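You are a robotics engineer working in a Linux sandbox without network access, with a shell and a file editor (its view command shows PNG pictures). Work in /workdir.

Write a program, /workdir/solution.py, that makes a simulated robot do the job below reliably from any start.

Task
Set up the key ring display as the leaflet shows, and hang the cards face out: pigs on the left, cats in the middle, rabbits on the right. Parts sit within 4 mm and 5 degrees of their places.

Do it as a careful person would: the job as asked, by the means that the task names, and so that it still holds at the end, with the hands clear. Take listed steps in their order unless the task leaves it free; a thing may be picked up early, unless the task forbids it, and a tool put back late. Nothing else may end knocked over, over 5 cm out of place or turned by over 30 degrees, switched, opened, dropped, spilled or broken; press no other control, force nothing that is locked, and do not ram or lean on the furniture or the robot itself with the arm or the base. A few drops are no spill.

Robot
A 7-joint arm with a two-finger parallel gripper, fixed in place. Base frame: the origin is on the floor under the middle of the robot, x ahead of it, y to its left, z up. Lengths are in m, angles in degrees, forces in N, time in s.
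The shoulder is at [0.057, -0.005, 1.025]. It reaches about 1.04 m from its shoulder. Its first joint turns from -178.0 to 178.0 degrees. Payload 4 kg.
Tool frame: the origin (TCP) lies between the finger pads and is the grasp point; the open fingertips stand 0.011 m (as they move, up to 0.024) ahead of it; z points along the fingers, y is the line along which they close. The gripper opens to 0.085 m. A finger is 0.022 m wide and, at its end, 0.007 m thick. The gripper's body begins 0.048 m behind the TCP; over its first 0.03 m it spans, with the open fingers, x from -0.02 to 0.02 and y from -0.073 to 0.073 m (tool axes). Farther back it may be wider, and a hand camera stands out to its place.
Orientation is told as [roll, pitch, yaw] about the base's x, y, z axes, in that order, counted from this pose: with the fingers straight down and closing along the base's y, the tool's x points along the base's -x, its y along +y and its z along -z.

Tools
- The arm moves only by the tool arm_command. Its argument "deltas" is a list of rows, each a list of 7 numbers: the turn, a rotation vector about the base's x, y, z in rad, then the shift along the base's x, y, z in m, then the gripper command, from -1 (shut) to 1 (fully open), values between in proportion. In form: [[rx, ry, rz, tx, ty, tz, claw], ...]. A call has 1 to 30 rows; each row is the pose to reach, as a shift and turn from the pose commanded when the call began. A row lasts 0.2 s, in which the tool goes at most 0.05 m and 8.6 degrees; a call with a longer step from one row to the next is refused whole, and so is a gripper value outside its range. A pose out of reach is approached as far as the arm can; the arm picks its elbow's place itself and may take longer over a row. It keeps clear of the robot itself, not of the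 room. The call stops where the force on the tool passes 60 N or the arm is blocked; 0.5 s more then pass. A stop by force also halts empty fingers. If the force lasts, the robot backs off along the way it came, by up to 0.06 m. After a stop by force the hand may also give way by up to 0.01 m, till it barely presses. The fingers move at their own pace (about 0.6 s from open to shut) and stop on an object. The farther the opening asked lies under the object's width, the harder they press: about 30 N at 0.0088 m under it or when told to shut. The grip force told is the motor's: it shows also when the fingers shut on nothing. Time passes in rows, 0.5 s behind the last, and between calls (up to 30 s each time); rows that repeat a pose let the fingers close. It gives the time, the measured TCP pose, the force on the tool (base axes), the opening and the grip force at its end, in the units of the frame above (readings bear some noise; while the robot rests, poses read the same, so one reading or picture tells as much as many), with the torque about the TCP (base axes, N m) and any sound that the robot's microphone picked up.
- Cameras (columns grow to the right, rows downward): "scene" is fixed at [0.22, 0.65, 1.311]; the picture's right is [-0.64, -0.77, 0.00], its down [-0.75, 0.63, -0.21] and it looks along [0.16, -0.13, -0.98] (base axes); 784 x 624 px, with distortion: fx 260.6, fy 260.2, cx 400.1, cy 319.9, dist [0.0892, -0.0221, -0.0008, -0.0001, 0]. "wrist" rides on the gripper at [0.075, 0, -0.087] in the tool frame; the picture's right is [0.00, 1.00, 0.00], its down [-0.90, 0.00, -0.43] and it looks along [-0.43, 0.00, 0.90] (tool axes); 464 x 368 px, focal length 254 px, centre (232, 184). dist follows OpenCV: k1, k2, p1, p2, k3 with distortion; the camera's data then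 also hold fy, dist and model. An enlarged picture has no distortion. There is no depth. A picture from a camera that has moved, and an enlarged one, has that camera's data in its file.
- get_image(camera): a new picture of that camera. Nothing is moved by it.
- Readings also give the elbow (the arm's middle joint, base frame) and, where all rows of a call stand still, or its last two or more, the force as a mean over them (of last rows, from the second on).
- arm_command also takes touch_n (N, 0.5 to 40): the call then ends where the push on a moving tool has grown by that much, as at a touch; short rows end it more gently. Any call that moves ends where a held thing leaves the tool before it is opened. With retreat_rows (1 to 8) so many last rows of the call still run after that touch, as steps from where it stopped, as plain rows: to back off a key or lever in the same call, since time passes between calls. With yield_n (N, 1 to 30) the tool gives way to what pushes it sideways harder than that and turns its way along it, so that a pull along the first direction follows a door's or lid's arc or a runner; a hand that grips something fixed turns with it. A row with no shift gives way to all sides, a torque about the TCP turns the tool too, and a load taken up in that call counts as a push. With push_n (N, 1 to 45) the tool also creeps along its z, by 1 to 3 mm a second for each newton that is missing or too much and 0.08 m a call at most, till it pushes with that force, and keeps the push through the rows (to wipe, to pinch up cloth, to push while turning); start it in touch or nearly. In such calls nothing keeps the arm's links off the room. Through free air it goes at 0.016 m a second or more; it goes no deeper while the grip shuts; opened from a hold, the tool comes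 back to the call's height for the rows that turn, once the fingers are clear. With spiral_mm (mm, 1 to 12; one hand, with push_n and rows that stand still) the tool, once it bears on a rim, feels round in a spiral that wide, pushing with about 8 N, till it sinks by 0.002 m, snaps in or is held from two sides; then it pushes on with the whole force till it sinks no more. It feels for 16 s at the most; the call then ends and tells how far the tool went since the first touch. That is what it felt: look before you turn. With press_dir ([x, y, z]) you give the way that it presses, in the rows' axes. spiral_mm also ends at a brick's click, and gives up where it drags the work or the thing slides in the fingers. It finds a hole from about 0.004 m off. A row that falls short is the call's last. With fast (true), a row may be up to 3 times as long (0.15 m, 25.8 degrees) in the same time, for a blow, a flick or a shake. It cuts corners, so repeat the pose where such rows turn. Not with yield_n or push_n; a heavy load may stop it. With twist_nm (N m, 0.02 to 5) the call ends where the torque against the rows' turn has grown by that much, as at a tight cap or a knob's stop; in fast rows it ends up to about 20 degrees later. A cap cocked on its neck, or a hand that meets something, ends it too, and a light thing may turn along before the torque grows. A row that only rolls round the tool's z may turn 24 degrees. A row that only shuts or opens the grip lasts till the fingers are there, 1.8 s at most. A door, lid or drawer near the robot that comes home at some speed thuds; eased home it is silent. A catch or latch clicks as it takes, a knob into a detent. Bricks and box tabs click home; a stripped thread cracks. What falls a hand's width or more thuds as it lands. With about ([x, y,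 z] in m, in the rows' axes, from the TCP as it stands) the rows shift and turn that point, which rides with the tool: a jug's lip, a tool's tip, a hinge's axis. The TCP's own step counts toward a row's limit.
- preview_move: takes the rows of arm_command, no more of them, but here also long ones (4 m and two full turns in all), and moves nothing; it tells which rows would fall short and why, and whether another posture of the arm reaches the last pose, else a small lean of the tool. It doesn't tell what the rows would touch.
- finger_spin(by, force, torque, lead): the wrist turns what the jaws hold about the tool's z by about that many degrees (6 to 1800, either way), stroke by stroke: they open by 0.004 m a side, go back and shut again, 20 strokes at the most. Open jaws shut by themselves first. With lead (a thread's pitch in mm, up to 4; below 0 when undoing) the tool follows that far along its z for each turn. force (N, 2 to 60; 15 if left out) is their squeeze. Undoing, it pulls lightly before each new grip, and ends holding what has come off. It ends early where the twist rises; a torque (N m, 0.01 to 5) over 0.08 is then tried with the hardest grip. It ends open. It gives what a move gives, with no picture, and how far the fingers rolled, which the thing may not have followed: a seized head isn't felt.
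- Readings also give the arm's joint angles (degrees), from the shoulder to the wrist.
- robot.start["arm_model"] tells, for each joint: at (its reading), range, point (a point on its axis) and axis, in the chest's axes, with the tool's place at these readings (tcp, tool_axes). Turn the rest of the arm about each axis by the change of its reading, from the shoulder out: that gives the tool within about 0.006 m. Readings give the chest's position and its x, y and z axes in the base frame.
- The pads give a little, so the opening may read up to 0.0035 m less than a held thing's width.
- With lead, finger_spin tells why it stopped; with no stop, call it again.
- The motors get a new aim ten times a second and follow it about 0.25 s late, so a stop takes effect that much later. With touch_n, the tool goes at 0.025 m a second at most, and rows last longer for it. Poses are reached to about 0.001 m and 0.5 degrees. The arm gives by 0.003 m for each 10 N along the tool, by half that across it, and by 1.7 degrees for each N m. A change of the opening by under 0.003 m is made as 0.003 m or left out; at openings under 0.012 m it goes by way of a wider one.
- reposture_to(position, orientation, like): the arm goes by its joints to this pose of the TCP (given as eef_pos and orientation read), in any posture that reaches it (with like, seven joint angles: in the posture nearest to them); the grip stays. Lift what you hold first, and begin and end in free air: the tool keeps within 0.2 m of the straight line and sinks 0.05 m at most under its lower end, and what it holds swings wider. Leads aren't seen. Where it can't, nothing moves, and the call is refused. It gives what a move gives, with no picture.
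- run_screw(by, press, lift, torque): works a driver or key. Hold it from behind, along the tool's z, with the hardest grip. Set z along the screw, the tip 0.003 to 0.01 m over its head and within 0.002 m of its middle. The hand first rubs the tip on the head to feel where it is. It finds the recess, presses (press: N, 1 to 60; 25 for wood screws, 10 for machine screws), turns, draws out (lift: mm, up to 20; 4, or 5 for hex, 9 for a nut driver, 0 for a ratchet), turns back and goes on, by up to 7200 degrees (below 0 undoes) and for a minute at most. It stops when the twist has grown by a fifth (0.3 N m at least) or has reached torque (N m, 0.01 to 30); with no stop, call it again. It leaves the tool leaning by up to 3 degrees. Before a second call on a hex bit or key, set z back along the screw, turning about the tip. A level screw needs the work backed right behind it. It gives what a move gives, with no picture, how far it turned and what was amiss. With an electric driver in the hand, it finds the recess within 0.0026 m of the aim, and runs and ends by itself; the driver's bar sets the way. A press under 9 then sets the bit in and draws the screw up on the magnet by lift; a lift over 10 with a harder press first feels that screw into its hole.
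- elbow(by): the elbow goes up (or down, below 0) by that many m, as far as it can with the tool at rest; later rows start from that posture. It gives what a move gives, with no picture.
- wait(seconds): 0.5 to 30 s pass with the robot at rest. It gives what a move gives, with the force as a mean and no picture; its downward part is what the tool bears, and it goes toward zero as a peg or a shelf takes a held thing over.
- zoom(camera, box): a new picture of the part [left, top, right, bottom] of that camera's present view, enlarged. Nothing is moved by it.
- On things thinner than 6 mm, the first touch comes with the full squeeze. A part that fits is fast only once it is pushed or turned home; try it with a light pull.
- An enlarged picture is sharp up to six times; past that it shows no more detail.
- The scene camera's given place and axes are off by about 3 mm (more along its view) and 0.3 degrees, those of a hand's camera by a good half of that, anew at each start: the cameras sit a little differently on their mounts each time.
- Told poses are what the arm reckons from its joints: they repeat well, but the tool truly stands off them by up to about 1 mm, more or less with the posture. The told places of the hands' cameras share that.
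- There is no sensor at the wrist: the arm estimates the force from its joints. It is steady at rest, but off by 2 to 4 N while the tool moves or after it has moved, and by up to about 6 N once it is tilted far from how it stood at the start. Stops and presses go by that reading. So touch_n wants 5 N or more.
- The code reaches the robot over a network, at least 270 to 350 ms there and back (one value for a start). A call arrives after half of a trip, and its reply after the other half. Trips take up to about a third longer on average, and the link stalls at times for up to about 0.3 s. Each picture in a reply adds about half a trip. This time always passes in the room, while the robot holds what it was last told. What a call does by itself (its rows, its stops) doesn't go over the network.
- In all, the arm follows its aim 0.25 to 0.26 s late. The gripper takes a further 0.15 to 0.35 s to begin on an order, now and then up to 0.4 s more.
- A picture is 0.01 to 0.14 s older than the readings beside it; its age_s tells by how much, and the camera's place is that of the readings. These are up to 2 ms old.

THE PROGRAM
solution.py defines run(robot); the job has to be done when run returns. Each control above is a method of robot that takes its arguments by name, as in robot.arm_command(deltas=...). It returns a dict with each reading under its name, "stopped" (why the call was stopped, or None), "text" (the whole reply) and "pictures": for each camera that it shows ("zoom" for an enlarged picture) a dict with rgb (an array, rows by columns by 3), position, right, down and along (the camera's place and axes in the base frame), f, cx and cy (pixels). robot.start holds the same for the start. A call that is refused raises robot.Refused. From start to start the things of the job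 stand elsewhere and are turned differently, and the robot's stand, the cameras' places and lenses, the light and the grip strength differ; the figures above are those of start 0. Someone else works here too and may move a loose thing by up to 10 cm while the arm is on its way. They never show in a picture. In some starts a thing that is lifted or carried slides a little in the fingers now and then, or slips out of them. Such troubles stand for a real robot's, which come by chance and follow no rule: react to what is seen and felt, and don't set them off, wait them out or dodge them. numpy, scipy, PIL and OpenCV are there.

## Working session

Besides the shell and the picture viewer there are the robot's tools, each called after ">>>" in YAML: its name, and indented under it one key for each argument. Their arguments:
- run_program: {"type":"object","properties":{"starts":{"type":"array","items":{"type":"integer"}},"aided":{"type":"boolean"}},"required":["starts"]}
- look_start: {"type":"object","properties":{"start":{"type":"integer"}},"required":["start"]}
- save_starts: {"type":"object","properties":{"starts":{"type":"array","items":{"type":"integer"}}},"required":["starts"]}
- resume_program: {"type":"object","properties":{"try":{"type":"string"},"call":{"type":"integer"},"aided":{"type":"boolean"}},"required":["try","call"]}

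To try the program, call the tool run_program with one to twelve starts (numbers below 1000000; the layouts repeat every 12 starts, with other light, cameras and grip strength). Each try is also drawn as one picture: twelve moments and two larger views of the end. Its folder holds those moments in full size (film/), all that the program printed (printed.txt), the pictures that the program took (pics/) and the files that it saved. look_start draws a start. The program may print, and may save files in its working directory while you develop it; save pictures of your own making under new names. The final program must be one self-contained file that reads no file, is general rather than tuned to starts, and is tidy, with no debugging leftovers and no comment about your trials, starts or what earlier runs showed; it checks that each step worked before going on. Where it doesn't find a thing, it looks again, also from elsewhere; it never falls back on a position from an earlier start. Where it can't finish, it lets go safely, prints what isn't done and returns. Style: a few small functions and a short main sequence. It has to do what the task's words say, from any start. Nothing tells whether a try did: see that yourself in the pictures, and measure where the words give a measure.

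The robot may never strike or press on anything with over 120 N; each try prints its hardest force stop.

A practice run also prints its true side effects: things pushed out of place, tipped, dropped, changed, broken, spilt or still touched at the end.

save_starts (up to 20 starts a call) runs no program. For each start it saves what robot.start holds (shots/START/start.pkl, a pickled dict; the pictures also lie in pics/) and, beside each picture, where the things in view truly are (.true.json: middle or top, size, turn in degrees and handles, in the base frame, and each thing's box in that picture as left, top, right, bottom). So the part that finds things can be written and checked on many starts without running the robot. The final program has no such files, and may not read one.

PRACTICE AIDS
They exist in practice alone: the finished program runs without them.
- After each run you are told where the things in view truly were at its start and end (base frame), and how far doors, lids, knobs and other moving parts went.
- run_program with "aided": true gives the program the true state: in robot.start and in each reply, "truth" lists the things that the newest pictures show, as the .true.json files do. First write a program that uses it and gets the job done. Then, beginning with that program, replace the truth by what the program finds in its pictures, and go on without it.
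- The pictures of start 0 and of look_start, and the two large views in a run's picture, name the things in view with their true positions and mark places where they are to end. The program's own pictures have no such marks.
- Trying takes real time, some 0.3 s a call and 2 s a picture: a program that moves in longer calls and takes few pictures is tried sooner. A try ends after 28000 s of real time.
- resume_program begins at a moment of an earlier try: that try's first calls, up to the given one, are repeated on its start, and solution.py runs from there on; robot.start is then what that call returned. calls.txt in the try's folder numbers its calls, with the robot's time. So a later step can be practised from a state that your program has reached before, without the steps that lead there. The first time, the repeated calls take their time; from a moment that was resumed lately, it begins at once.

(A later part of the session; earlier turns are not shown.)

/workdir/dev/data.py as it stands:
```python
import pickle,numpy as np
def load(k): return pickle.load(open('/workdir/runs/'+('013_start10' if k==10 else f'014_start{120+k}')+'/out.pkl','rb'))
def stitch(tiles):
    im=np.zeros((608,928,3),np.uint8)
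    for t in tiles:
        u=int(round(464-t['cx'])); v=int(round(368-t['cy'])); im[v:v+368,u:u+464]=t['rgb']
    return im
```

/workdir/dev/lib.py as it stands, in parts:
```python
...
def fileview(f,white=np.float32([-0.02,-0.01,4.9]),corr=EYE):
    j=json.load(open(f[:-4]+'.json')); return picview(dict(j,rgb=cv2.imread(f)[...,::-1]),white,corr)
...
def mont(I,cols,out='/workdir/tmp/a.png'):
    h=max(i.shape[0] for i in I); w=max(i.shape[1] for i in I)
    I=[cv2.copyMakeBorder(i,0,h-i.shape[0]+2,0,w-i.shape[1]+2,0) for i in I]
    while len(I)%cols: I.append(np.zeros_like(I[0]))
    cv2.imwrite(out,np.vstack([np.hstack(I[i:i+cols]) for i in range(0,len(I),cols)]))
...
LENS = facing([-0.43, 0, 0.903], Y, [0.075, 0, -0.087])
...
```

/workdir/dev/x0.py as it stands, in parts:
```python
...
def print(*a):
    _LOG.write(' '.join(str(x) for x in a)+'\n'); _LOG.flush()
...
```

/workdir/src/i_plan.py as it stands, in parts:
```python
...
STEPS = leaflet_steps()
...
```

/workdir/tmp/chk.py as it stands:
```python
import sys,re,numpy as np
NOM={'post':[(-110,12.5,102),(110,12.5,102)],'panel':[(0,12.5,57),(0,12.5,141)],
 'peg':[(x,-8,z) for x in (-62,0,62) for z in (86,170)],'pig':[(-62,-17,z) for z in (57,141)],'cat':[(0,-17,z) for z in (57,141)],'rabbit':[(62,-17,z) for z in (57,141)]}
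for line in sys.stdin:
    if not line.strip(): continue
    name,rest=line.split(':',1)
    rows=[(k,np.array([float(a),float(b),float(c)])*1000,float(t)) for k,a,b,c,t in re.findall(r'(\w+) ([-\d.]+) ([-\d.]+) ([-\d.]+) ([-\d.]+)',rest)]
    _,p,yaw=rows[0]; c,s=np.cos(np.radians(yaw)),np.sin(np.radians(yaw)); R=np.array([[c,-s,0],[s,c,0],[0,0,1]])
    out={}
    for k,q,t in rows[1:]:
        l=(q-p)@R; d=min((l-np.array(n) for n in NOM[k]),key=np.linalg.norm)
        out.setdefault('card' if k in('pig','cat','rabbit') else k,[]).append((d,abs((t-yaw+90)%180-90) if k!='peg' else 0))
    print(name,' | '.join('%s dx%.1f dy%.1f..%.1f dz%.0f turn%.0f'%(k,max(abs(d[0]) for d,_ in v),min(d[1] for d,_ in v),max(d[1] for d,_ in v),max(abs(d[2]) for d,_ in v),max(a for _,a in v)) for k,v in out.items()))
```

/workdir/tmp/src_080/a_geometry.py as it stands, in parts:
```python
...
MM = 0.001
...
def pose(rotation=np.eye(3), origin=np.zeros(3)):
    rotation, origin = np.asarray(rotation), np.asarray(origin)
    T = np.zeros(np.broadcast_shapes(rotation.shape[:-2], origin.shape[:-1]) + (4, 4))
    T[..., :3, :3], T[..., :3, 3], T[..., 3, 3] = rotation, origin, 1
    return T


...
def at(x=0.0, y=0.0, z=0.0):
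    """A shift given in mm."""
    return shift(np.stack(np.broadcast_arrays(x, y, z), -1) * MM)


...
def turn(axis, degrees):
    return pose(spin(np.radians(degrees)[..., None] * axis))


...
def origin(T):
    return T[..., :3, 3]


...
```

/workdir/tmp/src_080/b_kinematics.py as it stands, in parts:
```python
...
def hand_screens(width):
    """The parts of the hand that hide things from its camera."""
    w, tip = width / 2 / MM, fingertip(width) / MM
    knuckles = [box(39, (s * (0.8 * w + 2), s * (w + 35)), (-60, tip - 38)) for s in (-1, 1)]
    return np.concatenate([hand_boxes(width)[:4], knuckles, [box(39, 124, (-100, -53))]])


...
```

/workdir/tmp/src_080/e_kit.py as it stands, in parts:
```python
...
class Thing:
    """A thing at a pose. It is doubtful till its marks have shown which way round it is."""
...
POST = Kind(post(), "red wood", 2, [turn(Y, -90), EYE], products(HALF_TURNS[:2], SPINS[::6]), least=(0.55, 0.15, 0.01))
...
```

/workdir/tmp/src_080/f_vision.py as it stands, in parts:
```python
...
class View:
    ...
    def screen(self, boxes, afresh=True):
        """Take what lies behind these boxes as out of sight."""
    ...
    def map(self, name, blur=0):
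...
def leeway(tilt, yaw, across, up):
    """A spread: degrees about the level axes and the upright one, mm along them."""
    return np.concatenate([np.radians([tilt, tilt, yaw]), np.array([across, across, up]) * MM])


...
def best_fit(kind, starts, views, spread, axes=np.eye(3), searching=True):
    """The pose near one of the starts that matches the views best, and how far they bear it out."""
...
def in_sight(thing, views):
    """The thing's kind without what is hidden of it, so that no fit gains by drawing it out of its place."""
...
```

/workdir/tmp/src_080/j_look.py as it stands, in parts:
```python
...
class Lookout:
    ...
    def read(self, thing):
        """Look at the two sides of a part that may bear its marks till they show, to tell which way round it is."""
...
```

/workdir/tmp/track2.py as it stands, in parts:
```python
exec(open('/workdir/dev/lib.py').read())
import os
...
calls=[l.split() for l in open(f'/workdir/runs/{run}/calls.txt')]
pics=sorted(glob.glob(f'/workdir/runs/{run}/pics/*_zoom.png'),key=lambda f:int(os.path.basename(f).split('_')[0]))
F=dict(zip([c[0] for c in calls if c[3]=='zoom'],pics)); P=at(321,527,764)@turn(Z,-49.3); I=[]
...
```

>>> run_program:
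  starts: [308,309,310,311,312,313,314,315]

```text
start 308: the program ran to its end; ended at 3290 s after 1566 calls; force stops 0; side effects: none; picture: runs/080_start308/film.png
truly, at the start (base frame, m): display plinth middle [0.226, 0.388, 0.764], turned -135.0 degrees; grooved post middle [-0.028, 0.565, 0.764], turned -127.0 degrees; grooved post middle [0.019, 0.61, 0.764], turned -127.0 degrees; peg panel middle [0.153, 0.744, 0.797], turned -46.0 degrees; dark wooden peg middle [0.361, 0.247, 0.78], turned -46.0 degrees; pig key ring card middle [0.657, 0.308, 0.746], turned 124.0 degrees; dark wooden peg middle [0.399, 0.207, 0.78], turned -46.0 degrees; cat key ring card middle [0.686, 0.247, 0.755], turned 20.0 degrees; dark wooden peg middle [0.437, 0.167, 0.78], turned -46.0 degrees; rabbit key ring card middle [0.508, 0.374, 0.761], turned -75.0 degrees; peg panel middle [0.114, 0.706, 0.797], turned -46.0 degrees; dark wooden peg middle [0.322, 0.21, 0.78], turned -46.0 degrees; pig key ring card middle [0.595, 0.132, 0.753], turned 135.0 degrees; dark wooden peg middle [0.36, 0.17, 0.78], turned -46.0 degrees; cat key ring card middle [0.417, 0.307, 0.761], turned 154.0 degrees; dark wooden peg middle [0.398, 0.13, 0.78], turned -46.0 degrees
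truly, at the end (base frame, m): display plinth middle [0.332, 0.503, 0.764], turned -47.0 degrees; grooved post middle [0.415, 0.431, 0.866], turned 133.0 degrees; grooved post middle [0.267, 0.592, 0.866], turned -47.0 degrees; peg panel middle [0.341, 0.512, 0.905], turned -47.0 degrees; dark wooden peg middle [0.367, 0.452, 0.85], turned -56.0 degrees; pig key ring card middle [0.279, 0.538, 0.821], turned -49.0 degrees; dark wooden peg middle [0.325, 0.497, 0.85], turned -137.0 degrees; cat key ring card middle [0.318, 0.491, 0.905], turned -48.0 degrees; dark wooden peg middle [0.367, 0.452, 0.934], turned 43.0 degrees; rabbit key ring card middle [0.359, 0.444, 0.905], turned -49.0 degrees; peg panel middle [0.341, 0.512, 0.821], turned -47.0 degrees; dark wooden peg middle [0.325, 0.497, 0.934], turned 43.0 degrees; pig key ring card middle [0.275, 0.535, 0.905], turned -48.0 degrees; dark wooden peg middle [0.283, 0.543, 0.934], turned -43.0 degrees; cat key ring card middle [0.32, 0.492, 0.821], turned -48.0 degrees; dark wooden peg middle [0.283, 0.543, 0.85], turned -43.0 degrees
Trouble with 11 of 20 parts in place: a thing slipped out of the fingers
Trouble with 11 of 20 parts in place: a thing slipped out of the fingers
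Trouble with 12 of 20 parts in place: a thing slipped out of the fingers
Trouble with 17 of 20 parts in place: the pink card could not be taken
Trouble with 17 of 20 parts in place: a thing slipped out of the fingers
The display is set up.

start 309: the program ran to its end; ended at 1891 s after 1021 calls; force stops 0; side effects: none; picture: runs/080_start309/film.png
truly, at the start (base frame, m): display plinth middle [0.262, 0.524, 0.764], turned -161.0 degrees; grooved post middle [-0.046, 0.659, 0.764], turned -48.0 degrees; grooved post middle [0.001, 0.705, 0.764], turned -48.0 degrees; peg panel middle [0.133, 0.841, 0.797], turned -45.0 degrees; dark wooden peg middle [0.349, 0.348, 0.78], turned -45.0 degrees; pig key ring card middle [0.618, 0.462, 0.744], turned 114.0 degrees; dark wooden peg middle [0.388, 0.309, 0.78], turned -45.0 degrees; cat key ring card middle [0.583, 0.344, 0.792], turned -45.0 degrees; dark wooden peg middle [0.426, 0.27, 0.78], turned -45.0 degrees; rabbit key ring card middle [0.476, 0.54, 0.756], turned 62.0 degrees; peg panel middle [0.094, 0.803, 0.797], turned -45.0 degrees; dark wooden peg middle [0.311, 0.31, 0.78], turned -45.0 degrees; pig key ring card middle [0.533, 0.295, 0.792], turned -45.0 degrees; dark wooden peg middle [0.349, 0.271, 0.78], turned -45.0 degrees; cat key ring card middle [0.421, 0.409, 0.792], turned -45.0 degrees; dark wooden peg middle [0.388, 0.232, 0.78], turned -45.0 degrees
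truly, at the end (base frame, m): display plinth middle [0.271, 0.566, 0.764], turned -46.0 degrees; grooved post middle [0.204, 0.654, 0.866], turned -46.0 degrees; grooved post middle [0.356, 0.495, 0.866], turned 134.0 degrees; peg panel middle [0.28, 0.575, 0.905], turned -46.0 degrees; dark wooden peg middle [0.222, 0.604, 0.934], turned -54.0 degrees; pig key ring card middle [0.214, 0.597, 0.905], turned -47.0 degrees; dark wooden peg middle [0.264, 0.56, 0.934], turned 125.0 degrees; cat key ring card middle [0.258, 0.553, 0.821], turned -47.0 degrees; dark wooden peg middle [0.307, 0.515, 0.934], turned -43.0 degrees; rabbit key ring card middle [0.3, 0.507, 0.905], turned -44.0 degrees; peg panel middle [0.28, 0.574, 0.821], turned -46.0 degrees; dark wooden peg middle [0.222, 0.604, 0.85], turned 143.0 degrees; pig key ring card middle [0.217, 0.599, 0.821], turned -46.0 degrees; dark wooden peg middle [0.308, 0.515, 0.85], turned -136.0 degrees; cat key ring card middle [0.256, 0.552, 0.905], turned -44.0 degrees; dark wooden peg middle [0.265, 0.56, 0.85], turned -135.0 degrees
The display is set up.

start 310: the program ran to its end; ended at 2074 s after 1086 calls; force stops 0; side effects: none; picture: runs/080_start310/film.png
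truly, at the start (base frame, m): display plinth middle [0.35, 0.441, 0.764], turned 23.0 degrees; grooved post middle [0.067, 0.573, 0.764], turned -114.0 degrees; grooved post middle [0.114, 0.618, 0.764], turned -114.0 degrees; peg panel middle [0.249, 0.752, 0.797], turned -46.0 degrees; dark wooden peg middle [0.455, 0.255, 0.78], turned -46.0 degrees; pig key ring card middle [0.634, 0.304, 0.792], turned -46.0 degrees; dark wooden peg middle [0.493, 0.215, 0.78], turned -46.0 degrees; cat key ring card middle [0.689, 0.246, 0.792], turned -46.0 degrees; dark wooden peg middle [0.531, 0.175, 0.78], turned -46.0 degrees; rabbit key ring card middle [0.639, 0.45, 0.744], turned 134.0 degrees; peg panel middle [0.209, 0.714, 0.797], turned -46.0 degrees; dark wooden peg middle [0.416, 0.218, 0.78], turned -46.0 degrees; pig key ring card middle [0.594, 0.193, 0.756], turned -136.0 degrees; dark wooden peg middle [0.454, 0.178, 0.78], turned -46.0 degrees; cat key ring card middle [0.471, 0.344, 0.756], turned 164.0 degrees; dark wooden peg middle [0.492, 0.138, 0.78], turned -46.0 degrees
truly, at the end (base frame, m): display plinth middle [0.371, 0.458, 0.764], turned -45.0 degrees; grooved post middle [0.303, 0.545, 0.866], turned -45.0 degrees; grooved post middle [0.457, 0.389, 0.866], turned 135.0 degrees; peg panel middle [0.38, 0.467, 0.905], turned -45.0 degrees; dark wooden peg middle [0.409, 0.408, 0.934], turned 129.0 degrees; pig key ring card middle [0.314, 0.49, 0.821], turned -45.0 degrees; dark wooden peg middle [0.407, 0.408, 0.849], turned -48.0 degrees; cat key ring card middle [0.358, 0.445, 0.821], turned -46.0 degrees; dark wooden peg middle [0.365, 0.452, 0.934], turned 130.0 degrees; rabbit key ring card middle [0.402, 0.401, 0.906], turned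 -45.0 degrees; peg panel middle [0.38, 0.468, 0.821], turned -45.0 degrees; dark wooden peg middle [0.32, 0.496, 0.849], turned -53.0 degrees; pig key ring card middle [0.313, 0.487, 0.905], turned -46.0 degrees; dark wooden peg middle [0.321, 0.495, 0.934], turned 44.0 degrees; cat key ring card middle [0.357, 0.445, 0.905], turned -46.0 degrees; dark wooden peg middle [0.364, 0.452, 0.849], turned -51.0 degrees
The display is set up.

start 311: the program ran to its end; ended at 3758 s after 1834 calls; force stops 0; side effects: none; picture: runs/080_start311/film.png
truly, at the start (base frame, m): display plinth middle [0.28, 0.413, 0.764], turned 83.0 degrees; grooved post middle [-0.04, 0.547, 0.764], turned -25.0 degrees; grooved post middle [0.004, 0.594, 0.764], turned -25.0 degrees; peg panel middle [0.131, 0.736, 0.797], turned -43.0 degrees; dark wooden peg middle [0.366, 0.252, 0.78], turned -43.0 degrees; pig key ring card middle [0.542, 0.312, 0.792], turned -43.0 degrees; dark wooden peg middle [0.407, 0.214, 0.78], turned -43.0 degrees; cat key ring card middle [0.632, 0.312, 0.756], turned 37.0 degrees; dark wooden peg middle [0.447, 0.177, 0.78], turned -43.0 degrees; rabbit key ring card middle [0.547, 0.409, 0.755], turned -157.0 degrees; peg panel middle [0.093, 0.696, 0.797], turned -43.0 degrees; dark wooden peg middle [0.33, 0.212, 0.78], turned -43.0 degrees; pig key ring card middle [0.649, 0.197, 0.754], turned 146.0 degrees; dark wooden peg middle [0.37, 0.175, 0.78], turned -43.0 degrees; cat key ring card middle [0.436, 0.315, 0.792], turned -43.0 degrees; dark wooden peg middle [0.41, 0.137, 0.78], turned -43.0 degrees
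truly, at the end (base frame, m): display plinth middle [0.317, 0.501, 0.764], turned -43.0 degrees; grooved post middle [0.407, 0.436, 0.866], turned 137.0 degrees; grooved post middle [0.243, 0.587, 0.866], turned -43.0 degrees; peg panel middle [0.323, 0.513, 0.905], turned -43.0 degrees; dark wooden peg middle [0.357, 0.454, 0.85], turned 142.0 degrees; pig key ring card middle [0.261, 0.532, 0.821], turned -42.0 degrees; dark wooden peg middle [0.311, 0.495, 0.85], turned -50.0 degrees; cat key ring card middle [0.303, 0.491, 0.905], turned -43.0 degrees; dark wooden peg middle [0.354, 0.456, 0.934], turned 46.0 degrees; rabbit key ring card middle [0.347, 0.448, 0.905], turned -41.0 degrees; peg panel middle [0.325, 0.511, 0.821], turned -43.0 degrees; dark wooden peg middle [0.262, 0.537, 0.933], turned -42.0 degrees; pig key ring card middle [0.258, 0.532, 0.904], turned -43.0 degrees; dark wooden peg middle [0.309, 0.497, 0.934], turned -33.0 degrees; cat key ring card middle [0.307, 0.491, 0.821], turned -41.0 degrees; dark wooden peg middle [0.265, 0.537, 0.85], turned -44.0 degrees
Trouble with 2 of 20 parts in place: a thing slipped out of the fingers
Trouble with 4 of 20 parts in place: the panel has turned in the fingers
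Trouble with 11 of 20 parts in place: a thing slipped out of the fingers
Trouble with 11 of 20 parts in place: a thing slipped out of the fingers
Trouble with 17 of 20 parts in place: the pink card could not be taken
Trouble with 18 of 20 parts in place: a thing slipped out of the fingers
Trouble with 18 of 20 parts in place: the yellow card is not where it was thought to be
Trouble with 18 of 20 parts in place: a thing slipped out of the fingers
The display is set up.

start 312: the program ran to its end; ended at 3328 s after 1650 calls; force stops 0; side effects: none; picture: runs/080_start312/film.png
truly, at the start (base frame, m): display plinth middle [0.401, 0.472, 0.764], turned -133.0 degrees; grooved post middle [0.021, 0.632, 0.764], turned -1.0 degrees; grooved post middle [0.066, 0.679, 0.764], turned -1.0 degrees; peg panel middle [0.193, 0.821, 0.797], turned -43.0 degrees; dark wooden peg middle [0.428, 0.336, 0.78], turned -43.0 degrees; pig key ring card middle [0.608, 0.504, 0.754], turned -9.0 degrees; dark wooden peg middle [0.468, 0.299, 0.78], turned -43.0 degrees; cat key ring card middle [0.704, 0.333, 0.761], turned -110.0 degrees; dark wooden peg middle [0.508, 0.261, 0.78], turned -43.0 degrees; rabbit key ring card middle [0.545, 0.451, 0.792], turned -43.0 degrees; peg panel middle [0.155, 0.781, 0.797], turned -43.0 degrees; dark wooden peg middle [0.391, 0.297, 0.78], turned -43.0 degrees; pig key ring card middle [0.619, 0.279, 0.774], turned -31.0 degrees; dark wooden peg middle [0.431, 0.259, 0.78], turned -43.0 degrees; cat key ring card middle [0.497, 0.4, 0.792], turned -43.0 degrees; dark wooden peg middle [0.471, 0.222, 0.78], turned -43.0 degrees
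truly, at the end (base frame, m): display plinth middle [0.31, 0.516, 0.764], turned -44.0 degrees; grooved post middle [0.24, 0.602, 0.866], turned -44.0 degrees; grooved post middle [0.397, 0.448, 0.866], turned 136.0 degrees; peg panel middle [0.319, 0.524, 0.905], turned -44.0 degrees; dark wooden peg middle [0.349, 0.466, 0.934], turned 128.0 degrees; pig key ring card middle [0.254, 0.547, 0.821], turned -45.0 degrees; dark wooden peg middle [0.349, 0.466, 0.85], turned -52.0 degrees; cat key ring card middle [0.298, 0.504, 0.905], turned -45.0 degrees; dark wooden peg middle [0.304, 0.51, 0.934], turned -46.0 degrees; rabbit key ring card middle [0.344, 0.46, 0.821], turned -45.0 degrees; peg panel middle [0.319, 0.525, 0.821], turned -44.0 degrees; dark wooden peg middle [0.259, 0.551, 0.933], turned -135.0 degrees; pig key ring card middle [0.252, 0.544, 0.905], turned -43.0 degrees; dark wooden peg middle [0.259, 0.552, 0.849], turned -134.0 degrees; cat key ring card middle [0.299, 0.503, 0.821], turned -44.0 degrees; dark wooden peg middle [0.305, 0.509, 0.85], turned -135.0 degrees
Trouble with 5 of 20 parts in place: the header does not sit right
The display is set up.

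start 313: the program ran to its end; ended at 2681 s after 1335 calls; force stops 0; side effects: none; picture: runs/080_start313/film.png
truly, at the start (base frame, m): display plinth middle [0.483, 0.574, 0.764], turned -134.0 degrees; grooved post middle [0.074, 0.601, 0.764], turned 37.0 degrees; grooved post middle [0.121, 0.646, 0.764], turned 37.0 degrees; peg panel middle [0.257, 0.779, 0.797], turned -47.0 degrees; dark wooden peg middle [0.461, 0.281, 0.78], turned -47.0 degrees; pig key ring card middle [0.622, 0.402, 0.764], turned -47.0 degrees; dark wooden peg middle [0.499, 0.241, 0.78], turned -47.0 degrees; cat key ring card middle [0.695, 0.272, 0.792], turned -47.0 degrees; dark wooden peg middle [0.537, 0.201, 0.78], turned -47.0 degrees; rabbit key ring card middle [0.585, 0.388, 0.792], turned -47.0 degrees; peg panel middle [0.217, 0.742, 0.797], turned -47.0 degrees; dark wooden peg middle [0.422, 0.244, 0.78], turned -47.0 degrees; pig key ring card middle [0.624, 0.192, 0.756], turned 48.0 degrees; dark wooden peg middle [0.46, 0.204, 0.78], turned -47.0 degrees; cat key ring card middle [0.554, 0.408, 0.779], turned 52.0 degrees; dark wooden peg middle [0.498, 0.164, 0.78], turned -47.0 degrees
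truly, at the end (base frame, m): display plinth middle [0.363, 0.475, 0.764], turned -47.0 degrees; grooved post middle [0.297, 0.564, 0.866], turned -47.0 degrees; grooved post middle [0.447, 0.404, 0.866], turned 133.0 degrees; peg panel middle [0.371, 0.484, 0.905], turned -47.0 degrees; dark wooden peg middle [0.399, 0.424, 0.934], turned -55.0 degrees; pig key ring card middle [0.307, 0.507, 0.821], turned -46.0 degrees; dark wooden peg middle [0.314, 0.515, 0.934], turned -42.0 degrees; cat key ring card middle [0.349, 0.462, 0.821], turned -46.0 degrees; dark wooden peg middle [0.356, 0.47, 0.934], turned -55.0 degrees; rabbit key ring card middle [0.39, 0.417, 0.821], turned -47.0 degrees; peg panel middle [0.372, 0.484, 0.821], turned -47.0 degrees; dark wooden peg middle [0.398, 0.424, 0.849], turned -50.0 degrees; pig key ring card middle [0.306, 0.508, 0.905], turned -46.0 degrees; dark wooden peg middle [0.313, 0.514, 0.849], turned -137.0 degrees; cat key ring card middle [0.348, 0.462, 0.905], turned -46.0 degrees; dark wooden peg middle [0.356, 0.469, 0.849], turned -137.0 degrees
Trouble with 2 of 20 parts in place: a thing slipped out of the fingers
Trouble with 3 of 20 parts in place: the panel has turned in the fingers
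Trouble with 17 of 20 parts in place: a thing slipped out of the fingers
The display is set up.

start 314: the program ran to its end; ended at 2528 s after 1243 calls; force stops 0; side effects: none; picture: runs/080_start314/film.png
truly, at the start (base frame, m): display plinth middle [0.329, 0.518, 0.764], turned -45.0 degrees; grooved post middle [-0.006, 0.593, 0.764], turned 37.0 degrees; grooved post middle [0.04, 0.639, 0.764], turned 37.0 degrees; peg panel middle [0.171, 0.777, 0.797], turned -45.0 degrees; dark wooden peg middle [0.392, 0.286, 0.78], turned -45.0 degrees; pig key ring card middle [0.569, 0.34, 0.792], turned -45.0 degrees; dark wooden peg middle [0.431, 0.247, 0.78], turned -45.0 degrees; cat key ring card middle [0.702, 0.295, 0.756], turned -131.0 degrees; dark wooden peg middle [0.47, 0.208, 0.78], turned -45.0 degrees; rabbit key ring card middle [0.512, 0.397, 0.792], turned -45.0 degrees; peg panel middle [0.132, 0.738, 0.797], turned -45.0 degrees; dark wooden peg middle [0.354, 0.248, 0.78], turned -45.0 degrees; pig key ring card middle [0.594, 0.196, 0.786], turned 118.0 degrees; dark wooden peg middle [0.393, 0.209, 0.78], turned -45.0 degrees; cat key ring card middle [0.463, 0.347, 0.792], turned -45.0 degrees; dark wooden peg middle [0.432, 0.17, 0.78], turned -45.0 degrees
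truly, at the end (base frame, m): display plinth middle [0.33, 0.517, 0.764], turned -45.0 degrees; grooved post middle [0.26, 0.603, 0.866], turned -44.0 degrees; grooved post middle [0.418, 0.447, 0.866], turned 135.0 degrees; peg panel middle [0.341, 0.523, 0.905], turned -45.0 degrees; dark wooden peg middle [0.326, 0.508, 0.934], turned -20.0 degrees; pig key ring card middle [0.273, 0.545, 0.82], turned -45.0 degrees; dark wooden peg middle [0.369, 0.466, 0.85], turned -52.0 degrees; cat key ring card middle [0.319, 0.501, 0.906], turned -44.0 degrees; dark wooden peg middle [0.37, 0.465, 0.934], turned 124.0 degrees; rabbit key ring card middle [0.363, 0.456, 0.905], turned -41.0 degrees; peg panel middle [0.339, 0.525, 0.821], turned -45.0 degrees; dark wooden peg middle [0.279, 0.552, 0.849], turned -49.0 degrees; pig key ring card middle [0.274, 0.543, 0.905], turned -44.0 degrees; dark wooden peg middle [0.324, 0.508, 0.849], turned -136.0 degrees; cat key ring card middle [0.318, 0.503, 0.82], turned -44.0 degrees; dark wooden peg middle [0.282, 0.552, 0.934], turned -41.0 degrees
Trouble with 2 of 20 parts in place: a thing slipped out of the fingers
Trouble with 11 of 20 parts in place: a thing slipped out of the fingers
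Trouble with 13 of 20 parts in place: a thing slipped out of the fingers
The display is set up.

start 315: the program ran to its end; ended at 2282 s after 1148 calls; force stops 0; side effects: none; picture: runs/080_start315/film.png
truly, at the start (base frame, m): display plinth middle [0.225, 0.602, 0.764], turned -129.0 degrees; grooved post middle [-0.015, 0.682, 0.764], turned -155.0 degrees; grooved post middle [0.032, 0.726, 0.764], turned -155.0 degrees; peg panel middle [0.167, 0.86, 0.797], turned -47.0 degrees; dark wooden peg middle [0.373, 0.363, 0.78], turned -47.0 degrees; pig key ring card middle [0.551, 0.412, 0.792], turned -47.0 degrees; dark wooden peg middle [0.41, 0.323, 0.78], turned -47.0 degrees; cat key ring card middle [0.616, 0.309, 0.76], turned -149.0 degrees; dark wooden peg middle [0.448, 0.283, 0.78], turned -47.0 degrees; rabbit key ring card middle [0.496, 0.47, 0.792], turned -47.0 degrees; peg panel middle [0.127, 0.822, 0.797], turned -47.0 degrees; dark wooden peg middle [0.333, 0.326, 0.78], turned -47.0 degrees; pig key ring card middle [0.559, 0.203, 0.754], turned -57.0 degrees; dark wooden peg middle [0.371, 0.286, 0.78], turned -47.0 degrees; cat key ring card middle [0.451, 0.401, 0.761], turned 144.0 degrees; dark wooden peg middle [0.409, 0.246, 0.78], turned -47.0 degrees
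truly, at the end (base frame, m): display plinth middle [0.283, 0.564, 0.764], turned -48.0 degrees; grooved post middle [0.219, 0.654, 0.866], turned -48.0 degrees; grooved post middle [0.366, 0.489, 0.866], turned 132.0 degrees; peg panel middle [0.293, 0.57, 0.905], turned -48.0 degrees; dark wooden peg middle [0.277, 0.556, 0.934], turned 41.0 degrees; pig key ring card middle [0.226, 0.596, 0.82], turned -49.0 degrees; dark wooden peg middle [0.319, 0.51, 0.934], turned -59.0 degrees; cat key ring card middle [0.268, 0.548, 0.905], turned -49.0 degrees; dark wooden peg middle [0.234, 0.603, 0.849], turned 131.0 degrees; rabbit key ring card middle [0.31, 0.504, 0.821], turned -48.0 degrees; peg panel middle [0.292, 0.572, 0.821], turned -48.0 degrees; dark wooden peg middle [0.276, 0.557, 0.849], turned 141.0 degrees; pig key ring card middle [0.228, 0.597, 0.905], turned -48.0 degrees; dark wooden peg middle [0.236, 0.603, 0.934], turned -53.0 degrees; cat key ring card middle [0.269, 0.55, 0.821], turned -47.0 degrees; dark wooden peg middle [0.318, 0.511, 0.849], turned -139.0 degrees
Trouble with 11 of 20 parts in place: a thing slipped out of the fingers
The display is set up.
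```

```bash
cd /workdir && export OMP_NUM_THREADS=1 OPENBLAS_NUM_THREADS=1 && sed -i 's/-17,z/-17.6,z/g' tmp/chk.py && cat > tmp/t080.txt <<'E'
308: plinth .332 .503 .764 -47 post .415 .431 .866 133 post .267 .592 .866 -47 panel .341 .512 .905 -47 peg .367 .452 .85 0 pig .279 .538 .821 -49 peg .325 .497 .85 0 cat .318 .491 .905 -48 peg .367 .452 .934 0 rabbit .359 .444 .905 -49 panel .341 .512 .821 -47 peg .325 .497 .934 0 pig .275 .535 .905 -48 peg .283 .543 .934 0 cat .32 .492 .821 -48 peg .283 .543 .85 0
309: plinth .271 .566 .764 -46 post .204 .654 .866 -46 post .356 .495 .866 134 panel .28 .575 .905 -46 peg .222 .604 .934 0 pig .214 .597 .905 -47 peg .264 .56 .934 0 cat .258 .553 .821 -47 peg .307 .515 .934 0 rabbit .3 .507 .905 -44 panel .28 .574 .821 -46 peg .222 .604 .85 0 pig .217 .599 .821 -46 peg .308 .515 .85 0 cat .256 .552 .905 -44 peg .265 .56 .85 0
310: plinth .371 .458 .764 -45 post .303 .545 .866 -45 post .457 .389 .866 135 panel .38 .467 .905 -45 peg .409 .408 .934 0 pig .314 .49 .821 -45 peg .407 .408 .849 0 cat .358 .445 .821 -46 peg .365 .452 .934 0 rabbit .402 .401 .906 -45 panel .38 .468 .821 -45 peg .32 .496 .849 0 pig .313 .487 .905 -46 peg .321 .495 .934 0 cat .357 .445 .905 -46 peg .364 .452 .849 0
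311: plinth .317 .501 .764 -43 post .407 .436 .866 137 post .243 .587 .866 -43 panel .323 .513 .905 -43 peg .357 .454 .85 0 pig .261 .532 .821 -42 peg .311 .495 .85 0 cat .303 .491 .905 -43 peg .354 .456 .934 0 rabbit .347 .448 .905 -41 panel .325 .511 .821 -43 peg .262 .537 .933 0 pig .258 .532 .904 -43 peg .309 .497 .934 0 cat .307 .491 .821 -41 peg .265 .537 .85 0
312: plinth .31 .516 .764 -44 post .24 .602 .866 -44 post .397 .448 .866 136 panel .319 .524 .905 -44 peg .349 .466 .934 0 pig .254 .547 .821 -45 peg .349 .466 .85 0 cat .298 .504 .905 -45 peg .304 .51 .934 0 rabbit .344 .46 .821 -45 panel .319 .525 .821 -44 peg .259 .551 .933 0 pig .252 .544 .905 -43 peg .259 .552 .849 0 cat .299 .503 .821 -44 peg .305 .509 .85 0
313: plinth .363 .475 .764 -47 post .297 .564 .866 -47 post .447 .404 .866 133 panel .371 .484 .905 -47 peg .399 .424 .934 0 pig .307 .507 .821 -46 peg .314 .515 .934 0 cat .349 .462 .821 -46 peg .356 .47 .934 0 rabbit .39 .417 .821 -47 panel .372 .484 .821 -47 peg .398 .424 .849 0 pig .306 .508 .905 -46 peg .313 .514 .849 0 cat .348 .462 .905 -46 peg .356 .469 .849 0
314: plinth .33 .517 .764 -45 post .26 .603 .866 -44 post .418 .447 .866 135 panel .341 .523 .905 -45 peg .326 .508 .934 0 pig .273 .545 .82 -45 peg .369 .466 .85 0 cat .319 .501 .906 -44 peg .37 .465 .934 0 rabbit .363 .456 .905 -41 panel .339 .525 .821 -45 peg .279 .552 .849 0 pig .274 .543 .905 -44 peg .324 .508 .849 0 cat .318 .503 .82 -44 peg .282 .552 .934 0
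315: plinth .283 .564 .764 -48 post .219 .654 .866 -48 post .366 .489 .866 132 panel .293 .57 .905 -48 peg .277 .556 .934 0 pig .226 .596 .82 -49 peg .319 .51 .934 0 cat .268 .548 .905 -49 peg .234 .603 .849 0 rabbit .31 .504 .821 -48 panel .292 .572 .821 -48 peg .276 .557 .849 0 pig .228 .597 .905 -48 peg .236 .603 .934 0 cat .269 .55 .821 -47 peg .318 .511 .849 0
E
python tmp/chk.py < tmp/t080.txt; cat > tmp/chk3.py <<'E'
import sys,re,numpy as np
exec(open('/workdir/tmp/chk.py').read().split('for line')[0])
for line in sys.stdin:
    name,rest=line.split(':',1)
    rows=[(k,np.array([float(a),float(b),float(c)])*1000,float(t)) for k,a,b,c,t in re.findall(r'(\w+) ([-\d.]+) ([-\d.]+) ([-\d.]+) ([-\d.]+)',rest)]
    _,p,yaw=rows[0]; c,s=np.cos(np.radians(yaw)),np.sin(np.radians(yaw)); R=np.array([[c,-s,0],[s,c,0],[0,0,1]])
    D=[(k,'U' if q[2]>880 else 'L',min(((q-p)@R-np.array(n) for n in NOM[k]),key=np.linalg.norm)) for k,q,t in rows[1:]]
    print(name,[(k+u,d.round(1).tolist(),round(float(np.linalg.norm(d)),1)) for k,u,d in sorted(D,key=lambda r:-np.linalg.norm(r[2]))[:4]])
E
python tmp/chk3.py < tmp/t080.txt
cat > tmp/endpics.py <<'E'
exec(open('/workdir/dev/lib.py').read())
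import os
I=[]
for run in sys.argv[1:]:
    f=sorted(glob.glob(f'/workdir/runs/{run}/pics/*_zoom.png'),key=lambda f:int(os.path.basename(f).split('_')[0]))
    g=[x for x in f[-40:] if json.load(open(x[:-4]+'.json'))['f']<420][-1]
    im=cv2.imread(g); j=json.load(open(g[:-4]+'.json'))
    if j['down'][2]>0: im=im[::-1,::-1].copy()
    cv2.putText(im,run,(5,20),0,0.6,(0,255,255),2); I.append(im)
mont(I,4 if len(I)>6 else 3)
E
python tmp/endpics.py 080_start3{08,09,10,11,12,13,14,15}
```

```text
308 post dx0.7 dy-0.9..0.7 dz0 turn0 | panel dx0.4 dy0.2..0.2 dz0 turn0 | peg dx0.8 dy-1.2..-0.6 dz0 turn0 | card dx0.8 dy-2.9..2.7 dz0 turn2
309 post dx0.2 dy-0.7..0.4 dz0 turn0 | panel dx0.5 dy-0.5..0.2 dz0 turn0 | peg dx0.6 dy-1.5..-0.5 dz0 turn0 | card dx0.8 dy-2.9..1.7 dz0 turn2
310 post dx0.4 dy-0.5..0.9 dz0 turn0 | panel dx0.7 dy0.2..0.9 dz0 turn0 | peg dx1.2 dy-1.9..-0.5 dz1 turn0 | card dx0.9 dy-2.9..-0.1 dz1 turn1
311 post dx2.8 dy-0.1..1.3 dz0 turn0 | panel dx3.8 dy0.3..0.4 dz0 turn0 | peg dx4.2 dy-3.2..0.9 dz1 turn0 | card dx3.9 dy-0.7..3.5 dz1 turn2
312 post dx0.2 dy-1.0..0.7 dz0 turn0 | panel dx0.9 dy-0.5..0.2 dz0 turn0 | peg dx1.3 dy-2.3..-0.5 dz1 turn0 | card dx1.4 dy-2.5..1.0 dz0 turn1
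313 post dx0.8 dy-0.1..0.5 dz0 turn0 | panel dx1.1 dy-0.5..0.2 dz0 turn0 | peg dx1.1 dy-2.0..-0.5 dz1 turn0 | card dx1.2 dy-2.2..-1.5 dz0 turn1
314 post dx1.7 dy-1.2..0.2 dz0 turn1 | panel dx3.5 dy-0.5..-0.5 dz0 turn0 | peg dx3.5 dy-3.3..-0.5 dz1 turn0 | card dx4.5 dy-3.6..-0.8 dz1 turn4
315 post dx1.3 dy-1.0..0.2 dz0 turn0 | panel dx2.2 dy-1.1..-0.5 dz0 turn0 | peg dx2.2 dy-2.3..-0.8 dz1 turn0 | card dx1.9 dy-4.3..-1.2 dz1 turn1
308 [('rabbitU', [-0.4, -2.9, 0.0], 2.9), ('pigL', [0.3, 2.7, 0.0], 2.7), ('pigU', [-0.3, -2.3, 0.0], 2.3), ('pegL', [-0.8, -1.2, 0.0], 1.4)]
309 [('catU', [-0.3, -2.9, 0.0], 2.9), ('rabbitU', [0.6, -2.5, 0.0], 2.6), ('pigU', [0.1, -1.9, 0.0], 1.9), ('pigL', [0.8, 1.7, 0.0], 1.8)]
310 [('pigU', [0.5, -2.9, 0.0], 2.9), ('pegL', [-1.2, -1.9, -1.0], 2.5), ('pegL', [-0.9, -1.2, -1.0], 1.8), ('pegL', [-0.7, -1.2, -1.0], 1.7)]
311 [('pegU', [-2.8, -3.2, -1.0], 4.3), ('pegU', [-4.2, 0.3, 0.0], 4.3), ('rabbitU', [-3.9, -0.7, 0.0], 4.0), ('panelU', [-3.8, 0.4, 0.0], 3.8)]
312 [('pigU', [0.8, -2.5, 0.0], 2.7), ('pegU', [1.0, -2.3, -1.0], 2.7), ('pegL', [0.3, -1.5, -1.0], 1.9), ('rabbitL', [1.4, 0.9, 0.0], 1.6)]
313 [('rabbitL', [-1.2, -2.2, 0.0], 2.5), ('catU', [-0.7, -2.2, 0.0], 2.4), ('pegL', [-0.6, -2.0, -1.0], 2.3), ('pigU', [-1.0, -1.6, 0.0], 1.9)]
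314 [('pigU', [4.0, -3.6, 0.0], 5.4), ('rabbitU', [4.5, -2.2, 0.0], 5.0), ('catU', [3.5, -1.5, 1.0], 4.0), ('pegU', [3.5, -1.2, 0.0], 3.7)]
315 [('catU', [1.9, -4.3, 0.0], 4.6), ('pigL', [0.1, -3.3, -1.0], 3.5), ('pegU', [1.9, -1.8, 0.0], 2.6), ('pegU', [2.2, -1.4, 0.0], 2.6)]
```

View /workdir/tmp/a.png

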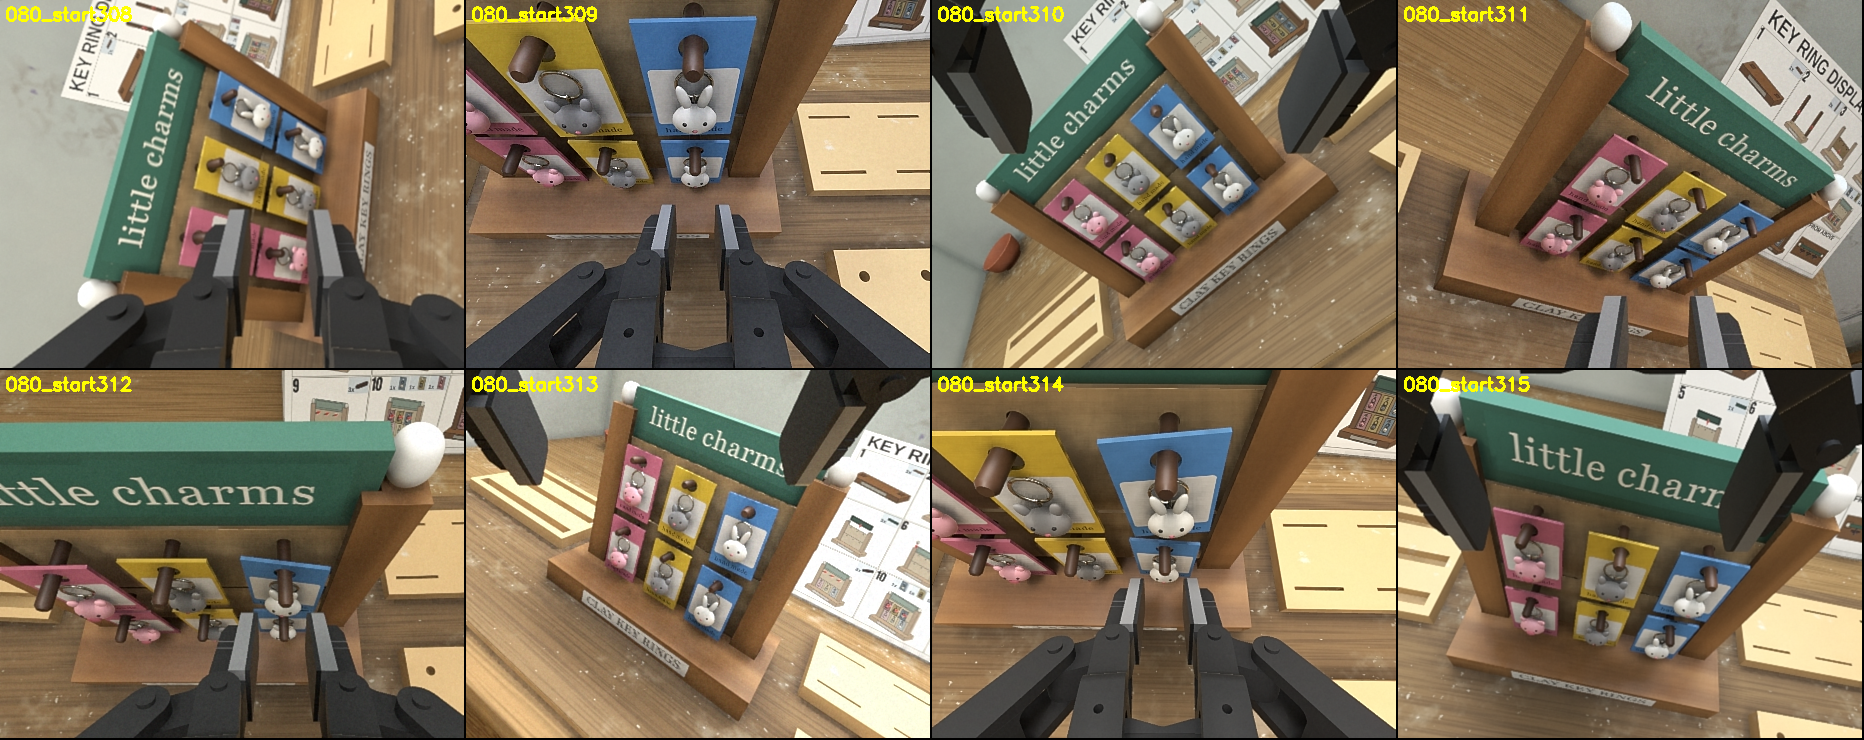

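```bash
cd /workdir && export OMP_NUM_THREADS=1 OPENBLAS_NUM_THREADS=1 && cat > tmp/lean.py <<'E'
exec(open('/workdir/dev/lib.py').read())
import os
run=sys.argv[1]; P=at(*map(float,sys.argv[2:4]),764)@turn(Z,float(sys.argv[4])); lo,hi,every=map(int,sys.argv[5:8])
calls=[l.split() for l in open(f'/workdir/runs/{run}/calls.txt')]
pics=sorted(glob.glob(f'/workdir/runs/{run}/pics/*_zoom.png'),key=lambda f:int(os.path.basename(f).split('_')[0]))
zs=[c for c in calls if c[3]=='zoom']; last=0
for c,f in zip(zs,pics):
    if not lo<int(c[0])<hi or int(c[0])<last+every: continue
    j=json.load(open(f[:-4]+'.json'))
    if j['f']>420: continue
    v=fileview(f); v.screen(v.camera@inv(LENS)@hand_screens(0.03),afresh=False); v.past_hand=v.depth.copy(); last=int(c[0]); out=[]
    for s in STEPS[:6]:
        v.screen(np.concatenate([P@o.pose@o.kind.shape.screens for o in STEPS[:4] if o is not s]))
        t=Thing(s.kind,P@s.pose)
        try: k=in_sight(t,[v])
        except Hidden: out.append('   -   '); continue
        T,sh=best_fit(k,[t.pose]*2,[v],leeway(1.0 if s.kind is POST else 0.2,0.5,2,0.5))
        q=origin(inv(P)@T@at(z=111*(s.kind is POST)))/MM-origin(s.pose)/MM
        out.append('%s %4.1f(%.1f)'%(s.kind.shape.name[:3],q[0],sh[0]))
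    print(c[0],c[1],' '.join(out),(origin(inv(P)@v.camera)/MM).round())
E
python tmp/lean.py 080_start311 317 501 -43 200 900 18 > tmp/l1.txt & python tmp/lean.py 080_start314 330 517 -45 150 1300 25 > tmp/l2.txt; wait; cat tmp/l1.txt; echo; cat tmp/l2.txt
```

```text
205 468.6    -       -    pos -0.7(0.9)    -       -    hea -2.4(0.5) [  1.  13. 327.]
223 502.4 pli -0.0(0.8) pos  1.8(0.2) pos  4.2(0.3) pan  0.0(0.5) pan -0.0(0.5) hea  1.5(0.5) [-55.  12. 440.]
242 526.3 pli  0.1(0.7) pos  0.4(0.2) pos  0.8(0.3) pan  0.1(0.5) pan  0.1(0.5) hea -1.4(0.4) [-40.  13. 449.]
261 563.0 pli  0.1(0.9) pos -0.1(0.9) pos  2.2(0.9) pan -0.0(1.0) pan  0.0(0.6)    -    [-21.  13. 276.]
279 590.0 pli -0.6(0.7) pos -3.3(0.2) pos  7.1(0.3) pan -0.0(0.1) pan  0.0(0.5) hea  0.4(0.4) [-15.  14. 451.]
306 623.1 pli -0.5(0.7) pos -6.1(0.2) pos  2.5(0.3) pan -0.0(0.5) pan -0.0(0.5) hea -1.4(0.4) [-22.  13. 422.]
352 745.4 pli  0.3(0.8) pos  0.7(0.9)    -    pan -0.5(0.9) pan -0.0(0.5)    -    [ -61. -145.  175.]
371 815.8 pli -0.2(0.8) pos  2.6(0.2) pos -7.3(0.3) pan  0.1(0.5) pan -0.0(0.1) hea -1.0(0.4) [-55.  13. 438.]
389 838.3 pli -0.1(0.8) pos -0.8(0.2) pos -0.8(0.3) pan  0.1(0.5) pan  0.0(0.5) hea -0.9(0.4) [-57.  16. 387.]
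407 883.4    -       -       -       -       -       -    [-332.  -63.  177.]
429 912.5 pli  0.2(0.8) pos -1.0(0.3) pos -1.9(0.4) pan -0.0(0.2) pan  0.0(0.5) hea -0.1(0.4) [-43.  14. 382.]
456 960.0 pli -0.3(0.7) pos -1.2(0.6) pos -0.1(0.5) pan  0.0(0.4) pan -0.0(0.5) hea -3.9(0.7) [-161.   14.  394.]
492 1040.8 pli  0.5(0.4) pos  1.2(0.4) pos  1.4(0.8)    -    pan  0.0(0.3) hea  0.3(0.8) [218.  14. 345.]
513 1070.9 pli -0.5(0.9) pos  0.8(0.3) pos  1.9(0.8)    -    pan  0.0(0.3) hea  4.9(0.7) [289.  14. 296.]
532 1106.2 pli  0.7(0.8) pos -0.8(0.9) pos  2.6(0.7) pan  0.4(0.6) pan -1.0(0.8)    -    [-154.  -78.  197.]
561 1153.3 pli  1.5(0.9)    -    pos  2.3(0.7) pan  0.5(0.5) pan  1.7(0.8)    -    [-65. -73. 218.]
591 1205.6 pli  1.7(0.9) pos -3.3(0.6) pos  0.7(0.8) pan  0.6(0.6) pan -0.6(0.9) hea  0.0(0.6) [180. -69. 172.]
649 1321.5 pli  1.9(0.7) pos  0.8(0.7) pos  1.4(0.6) pan  0.7(0.5) pan -0.2(0.7) hea -0.8(0.6) [129. -45. 295.]
671 1372.8 pli  1.3(0.9) pos  0.3(0.7) pos  0.7(0.5) pan  0.5(0.6) pan  0.4(0.6) hea -0.0(0.8) [-119. -153.  346.]
733 1531.5 pli  1.3(0.6) pos  0.5(0.7) pos  0.2(0.6) pan  2.3(0.5) pan -0.4(0.8) hea -0.4(1.0) [ 39. -54. 292.]
755 1577.7 pli  1.1(0.9) pos -0.2(0.8) pos  0.4(0.6) pan  0.4(0.5) pan -0.4(0.5) hea -0.2(0.8) [ -14. -158.  338.]
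833 1763.3 pli  1.6(0.8) pos  0.2(0.8)    -    pan  0.7(0.5)    -       -    [-61. -93. 213.]
853 1787.8 pli  2.2(0.8) pos  1.0(0.6) pos  1.3(0.8) pan  1.0(0.5) pan  0.1(0.7)    -    [ -82. -129.  230.]
876 1826.7 pli -0.1(0.9)    -       -    pan -1.0(0.6)    -       -    [   0. -173.  167.]
896 1849.9 pli  0.1(0.9) pos  0.4(0.8) pos  0.4(0.9) pan  0.0(0.6)    -       -    [ -14. -157.  204.]

159 385.8 pli  2.5(0.7)    -       -       -       -       -    [  73. -135.  129.]
188 435.7    -       -       -       -       -       -    [-322.   14.  250.]
216 473.6 pli  3.0(0.6) pos  1.6(0.2) pos -0.4(0.2) pan  0.1(0.5) pan  0.0(0.4) hea  2.0(0.4) [-53.  13. 420.]
241 523.3    -       -       -       -       -       -    [-278.   71.  242.]
271 578.9    -       -       -       -       -       -    [-309. -210.  133.]
299 621.7 pli  3.0(0.7) pos -7.2(0.3) pos  4.7(0.3) pan -0.0(0.1) pan  0.0(0.4) hea -0.8(0.4) [-42.  13. 384.]
325 668.6 pli  2.3(0.6) pos  1.4(0.6) pos  1.0(0.5) pan  0.1(0.5) pan  0.0(0.4) hea -1.9(0.6) [-158.   12.  393.]
364 751.8 pli  2.4(0.3) pos  5.0(0.3) pos  4.8(0.7)    -    pan  0.0(0.2) hea  4.0(0.6) [220.  16. 348.]
392 804.2 pli  2.2(0.8) pos  1.6(0.9) pos  2.1(0.7) pan  1.8(0.6) pan  3.5(0.9)    -    [-150.  -53.  190.]
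423 856.9 pli -0.4(0.8)    -    pos  1.9(0.7) pan  1.8(0.5) pan  1.9(0.8)    -    [-66. -77. 217.]
452 908.8 pli  0.7(0.8)    -    pos  6.6(0.6) pan  2.5(0.6) pan  4.4(0.8)    -    [-30. -82. 200.]
532 1086.4 pli -1.9(0.9) pos -1.0(0.6) pos  2.0(0.9) pan -1.5(0.5) pan  2.3(0.8) hea  2.7(0.8) [221. -77. 202.]
558 1152.5 pli -0.7(0.9) pos -0.2(0.7) pos  3.8(0.8) pan  0.8(0.6) pan  3.0(0.7) hea  2.1(0.9) [  14. -220.  288.]
609 1293.7 pli  1.1(0.7) pos  0.1(0.7)    -    pan  0.5(0.5)    -       -    [-64. -96. 215.]
648 1351.1 pli -0.6(0.9)    -       -    pan  0.7(0.5)    -       -    [   1. -175.  170.]
711 1466.6 pli  0.3(0.9)    -    pos  3.2(0.7) pan -0.2(0.5) pan  2.4(0.8)    -    [-104. -168.  164.]
744 1544.2    -       -       -       -       -       -    [ 301. -138.  118.]
776 1625.7 pli -1.0(0.7)    -    pos  4.8(0.8) pan  2.1(0.5)    -       -    [ 65. -99. 217.]
801 1657.8 pli -0.5(0.9) pos -0.4(0.8) pos  2.6(0.6) pan -0.5(0.5) pan  2.0(0.7)    -    [ -55. -155.  221.]
833 1713.6 pli  1.2(0.8) pos  2.2(0.6) pos -0.1(0.5) pan -0.4(0.5) pan  2.7(0.7) hea  1.2(0.5) [-173.  -50.  248.]
868 1773.6 pli  2.0(0.8)    -    pos  7.0(0.6) pan  3.6(0.5) pan  6.5(0.6) hea -1.9(0.9) [-113. -127.  230.]
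894 1817.0 pli -2.4(0.8)    -       -       -       -       -    [ 447. -248.  106.]
919 1855.5 pli -0.9(0.6) pos  4.6(0.5) pos  4.1(0.5) pan  5.4(0.5) pan  3.5(0.7) hea  2.8(0.9) [156. -59. 345.]
969 1964.2    -    pos -0.9(0.7) pos  2.5(0.6) pan -2.5(0.6) pan  2.9(0.7) hea -0.5(0.5) [ -55. -188.  110.]
999 2006.1 pli -1.4(0.9)    -    pos  1.7(0.8) pan -0.3(0.4) pan  2.4(0.6)    -    [  26. -194.  256.]
1029 2075.3 pli  1.9(0.8) pos -0.3(0.5) pos  4.8(0.6) pan -4.0(0.5) pan  2.8(0.5) hea -0.0(0.7) [  2. -98. 286.]
1104 2226.4 pli -0.4(0.5) pos -0.5(0.5) pos  4.9(0.7) pan  1.8(0.4) pan  4.0(0.6)    -    [ 66. -98. 258.]
1133 2261.7 pli -1.1(0.7)    -    pos  4.8(0.6) pan  1.2(0.4) pan  3.2(0.4)    -    [  33. -120.  256.]
1166 2348.6 pli -0.3(0.9) pos -0.4(0.7) pos  4.3(0.6) pan -2.4(0.5) pan -0.7(0.5) hea  3.6(0.8) [  62. -179.  247.]
1192 2409.1 pli  1.6(0.8) pos  4.7(0.6) pos  5.3(0.6) pan  0.8(0.5) pan  1.7(0.5) hea  4.4(0.8) [ 183. -121.  325.]
1231 2497.1 pli -0.5(0.7) pos -0.5(0.5) pos  4.4(0.7) pan -3.3(0.4) pan  3.5(0.7)    -    [ 65. -85. 241.]
```

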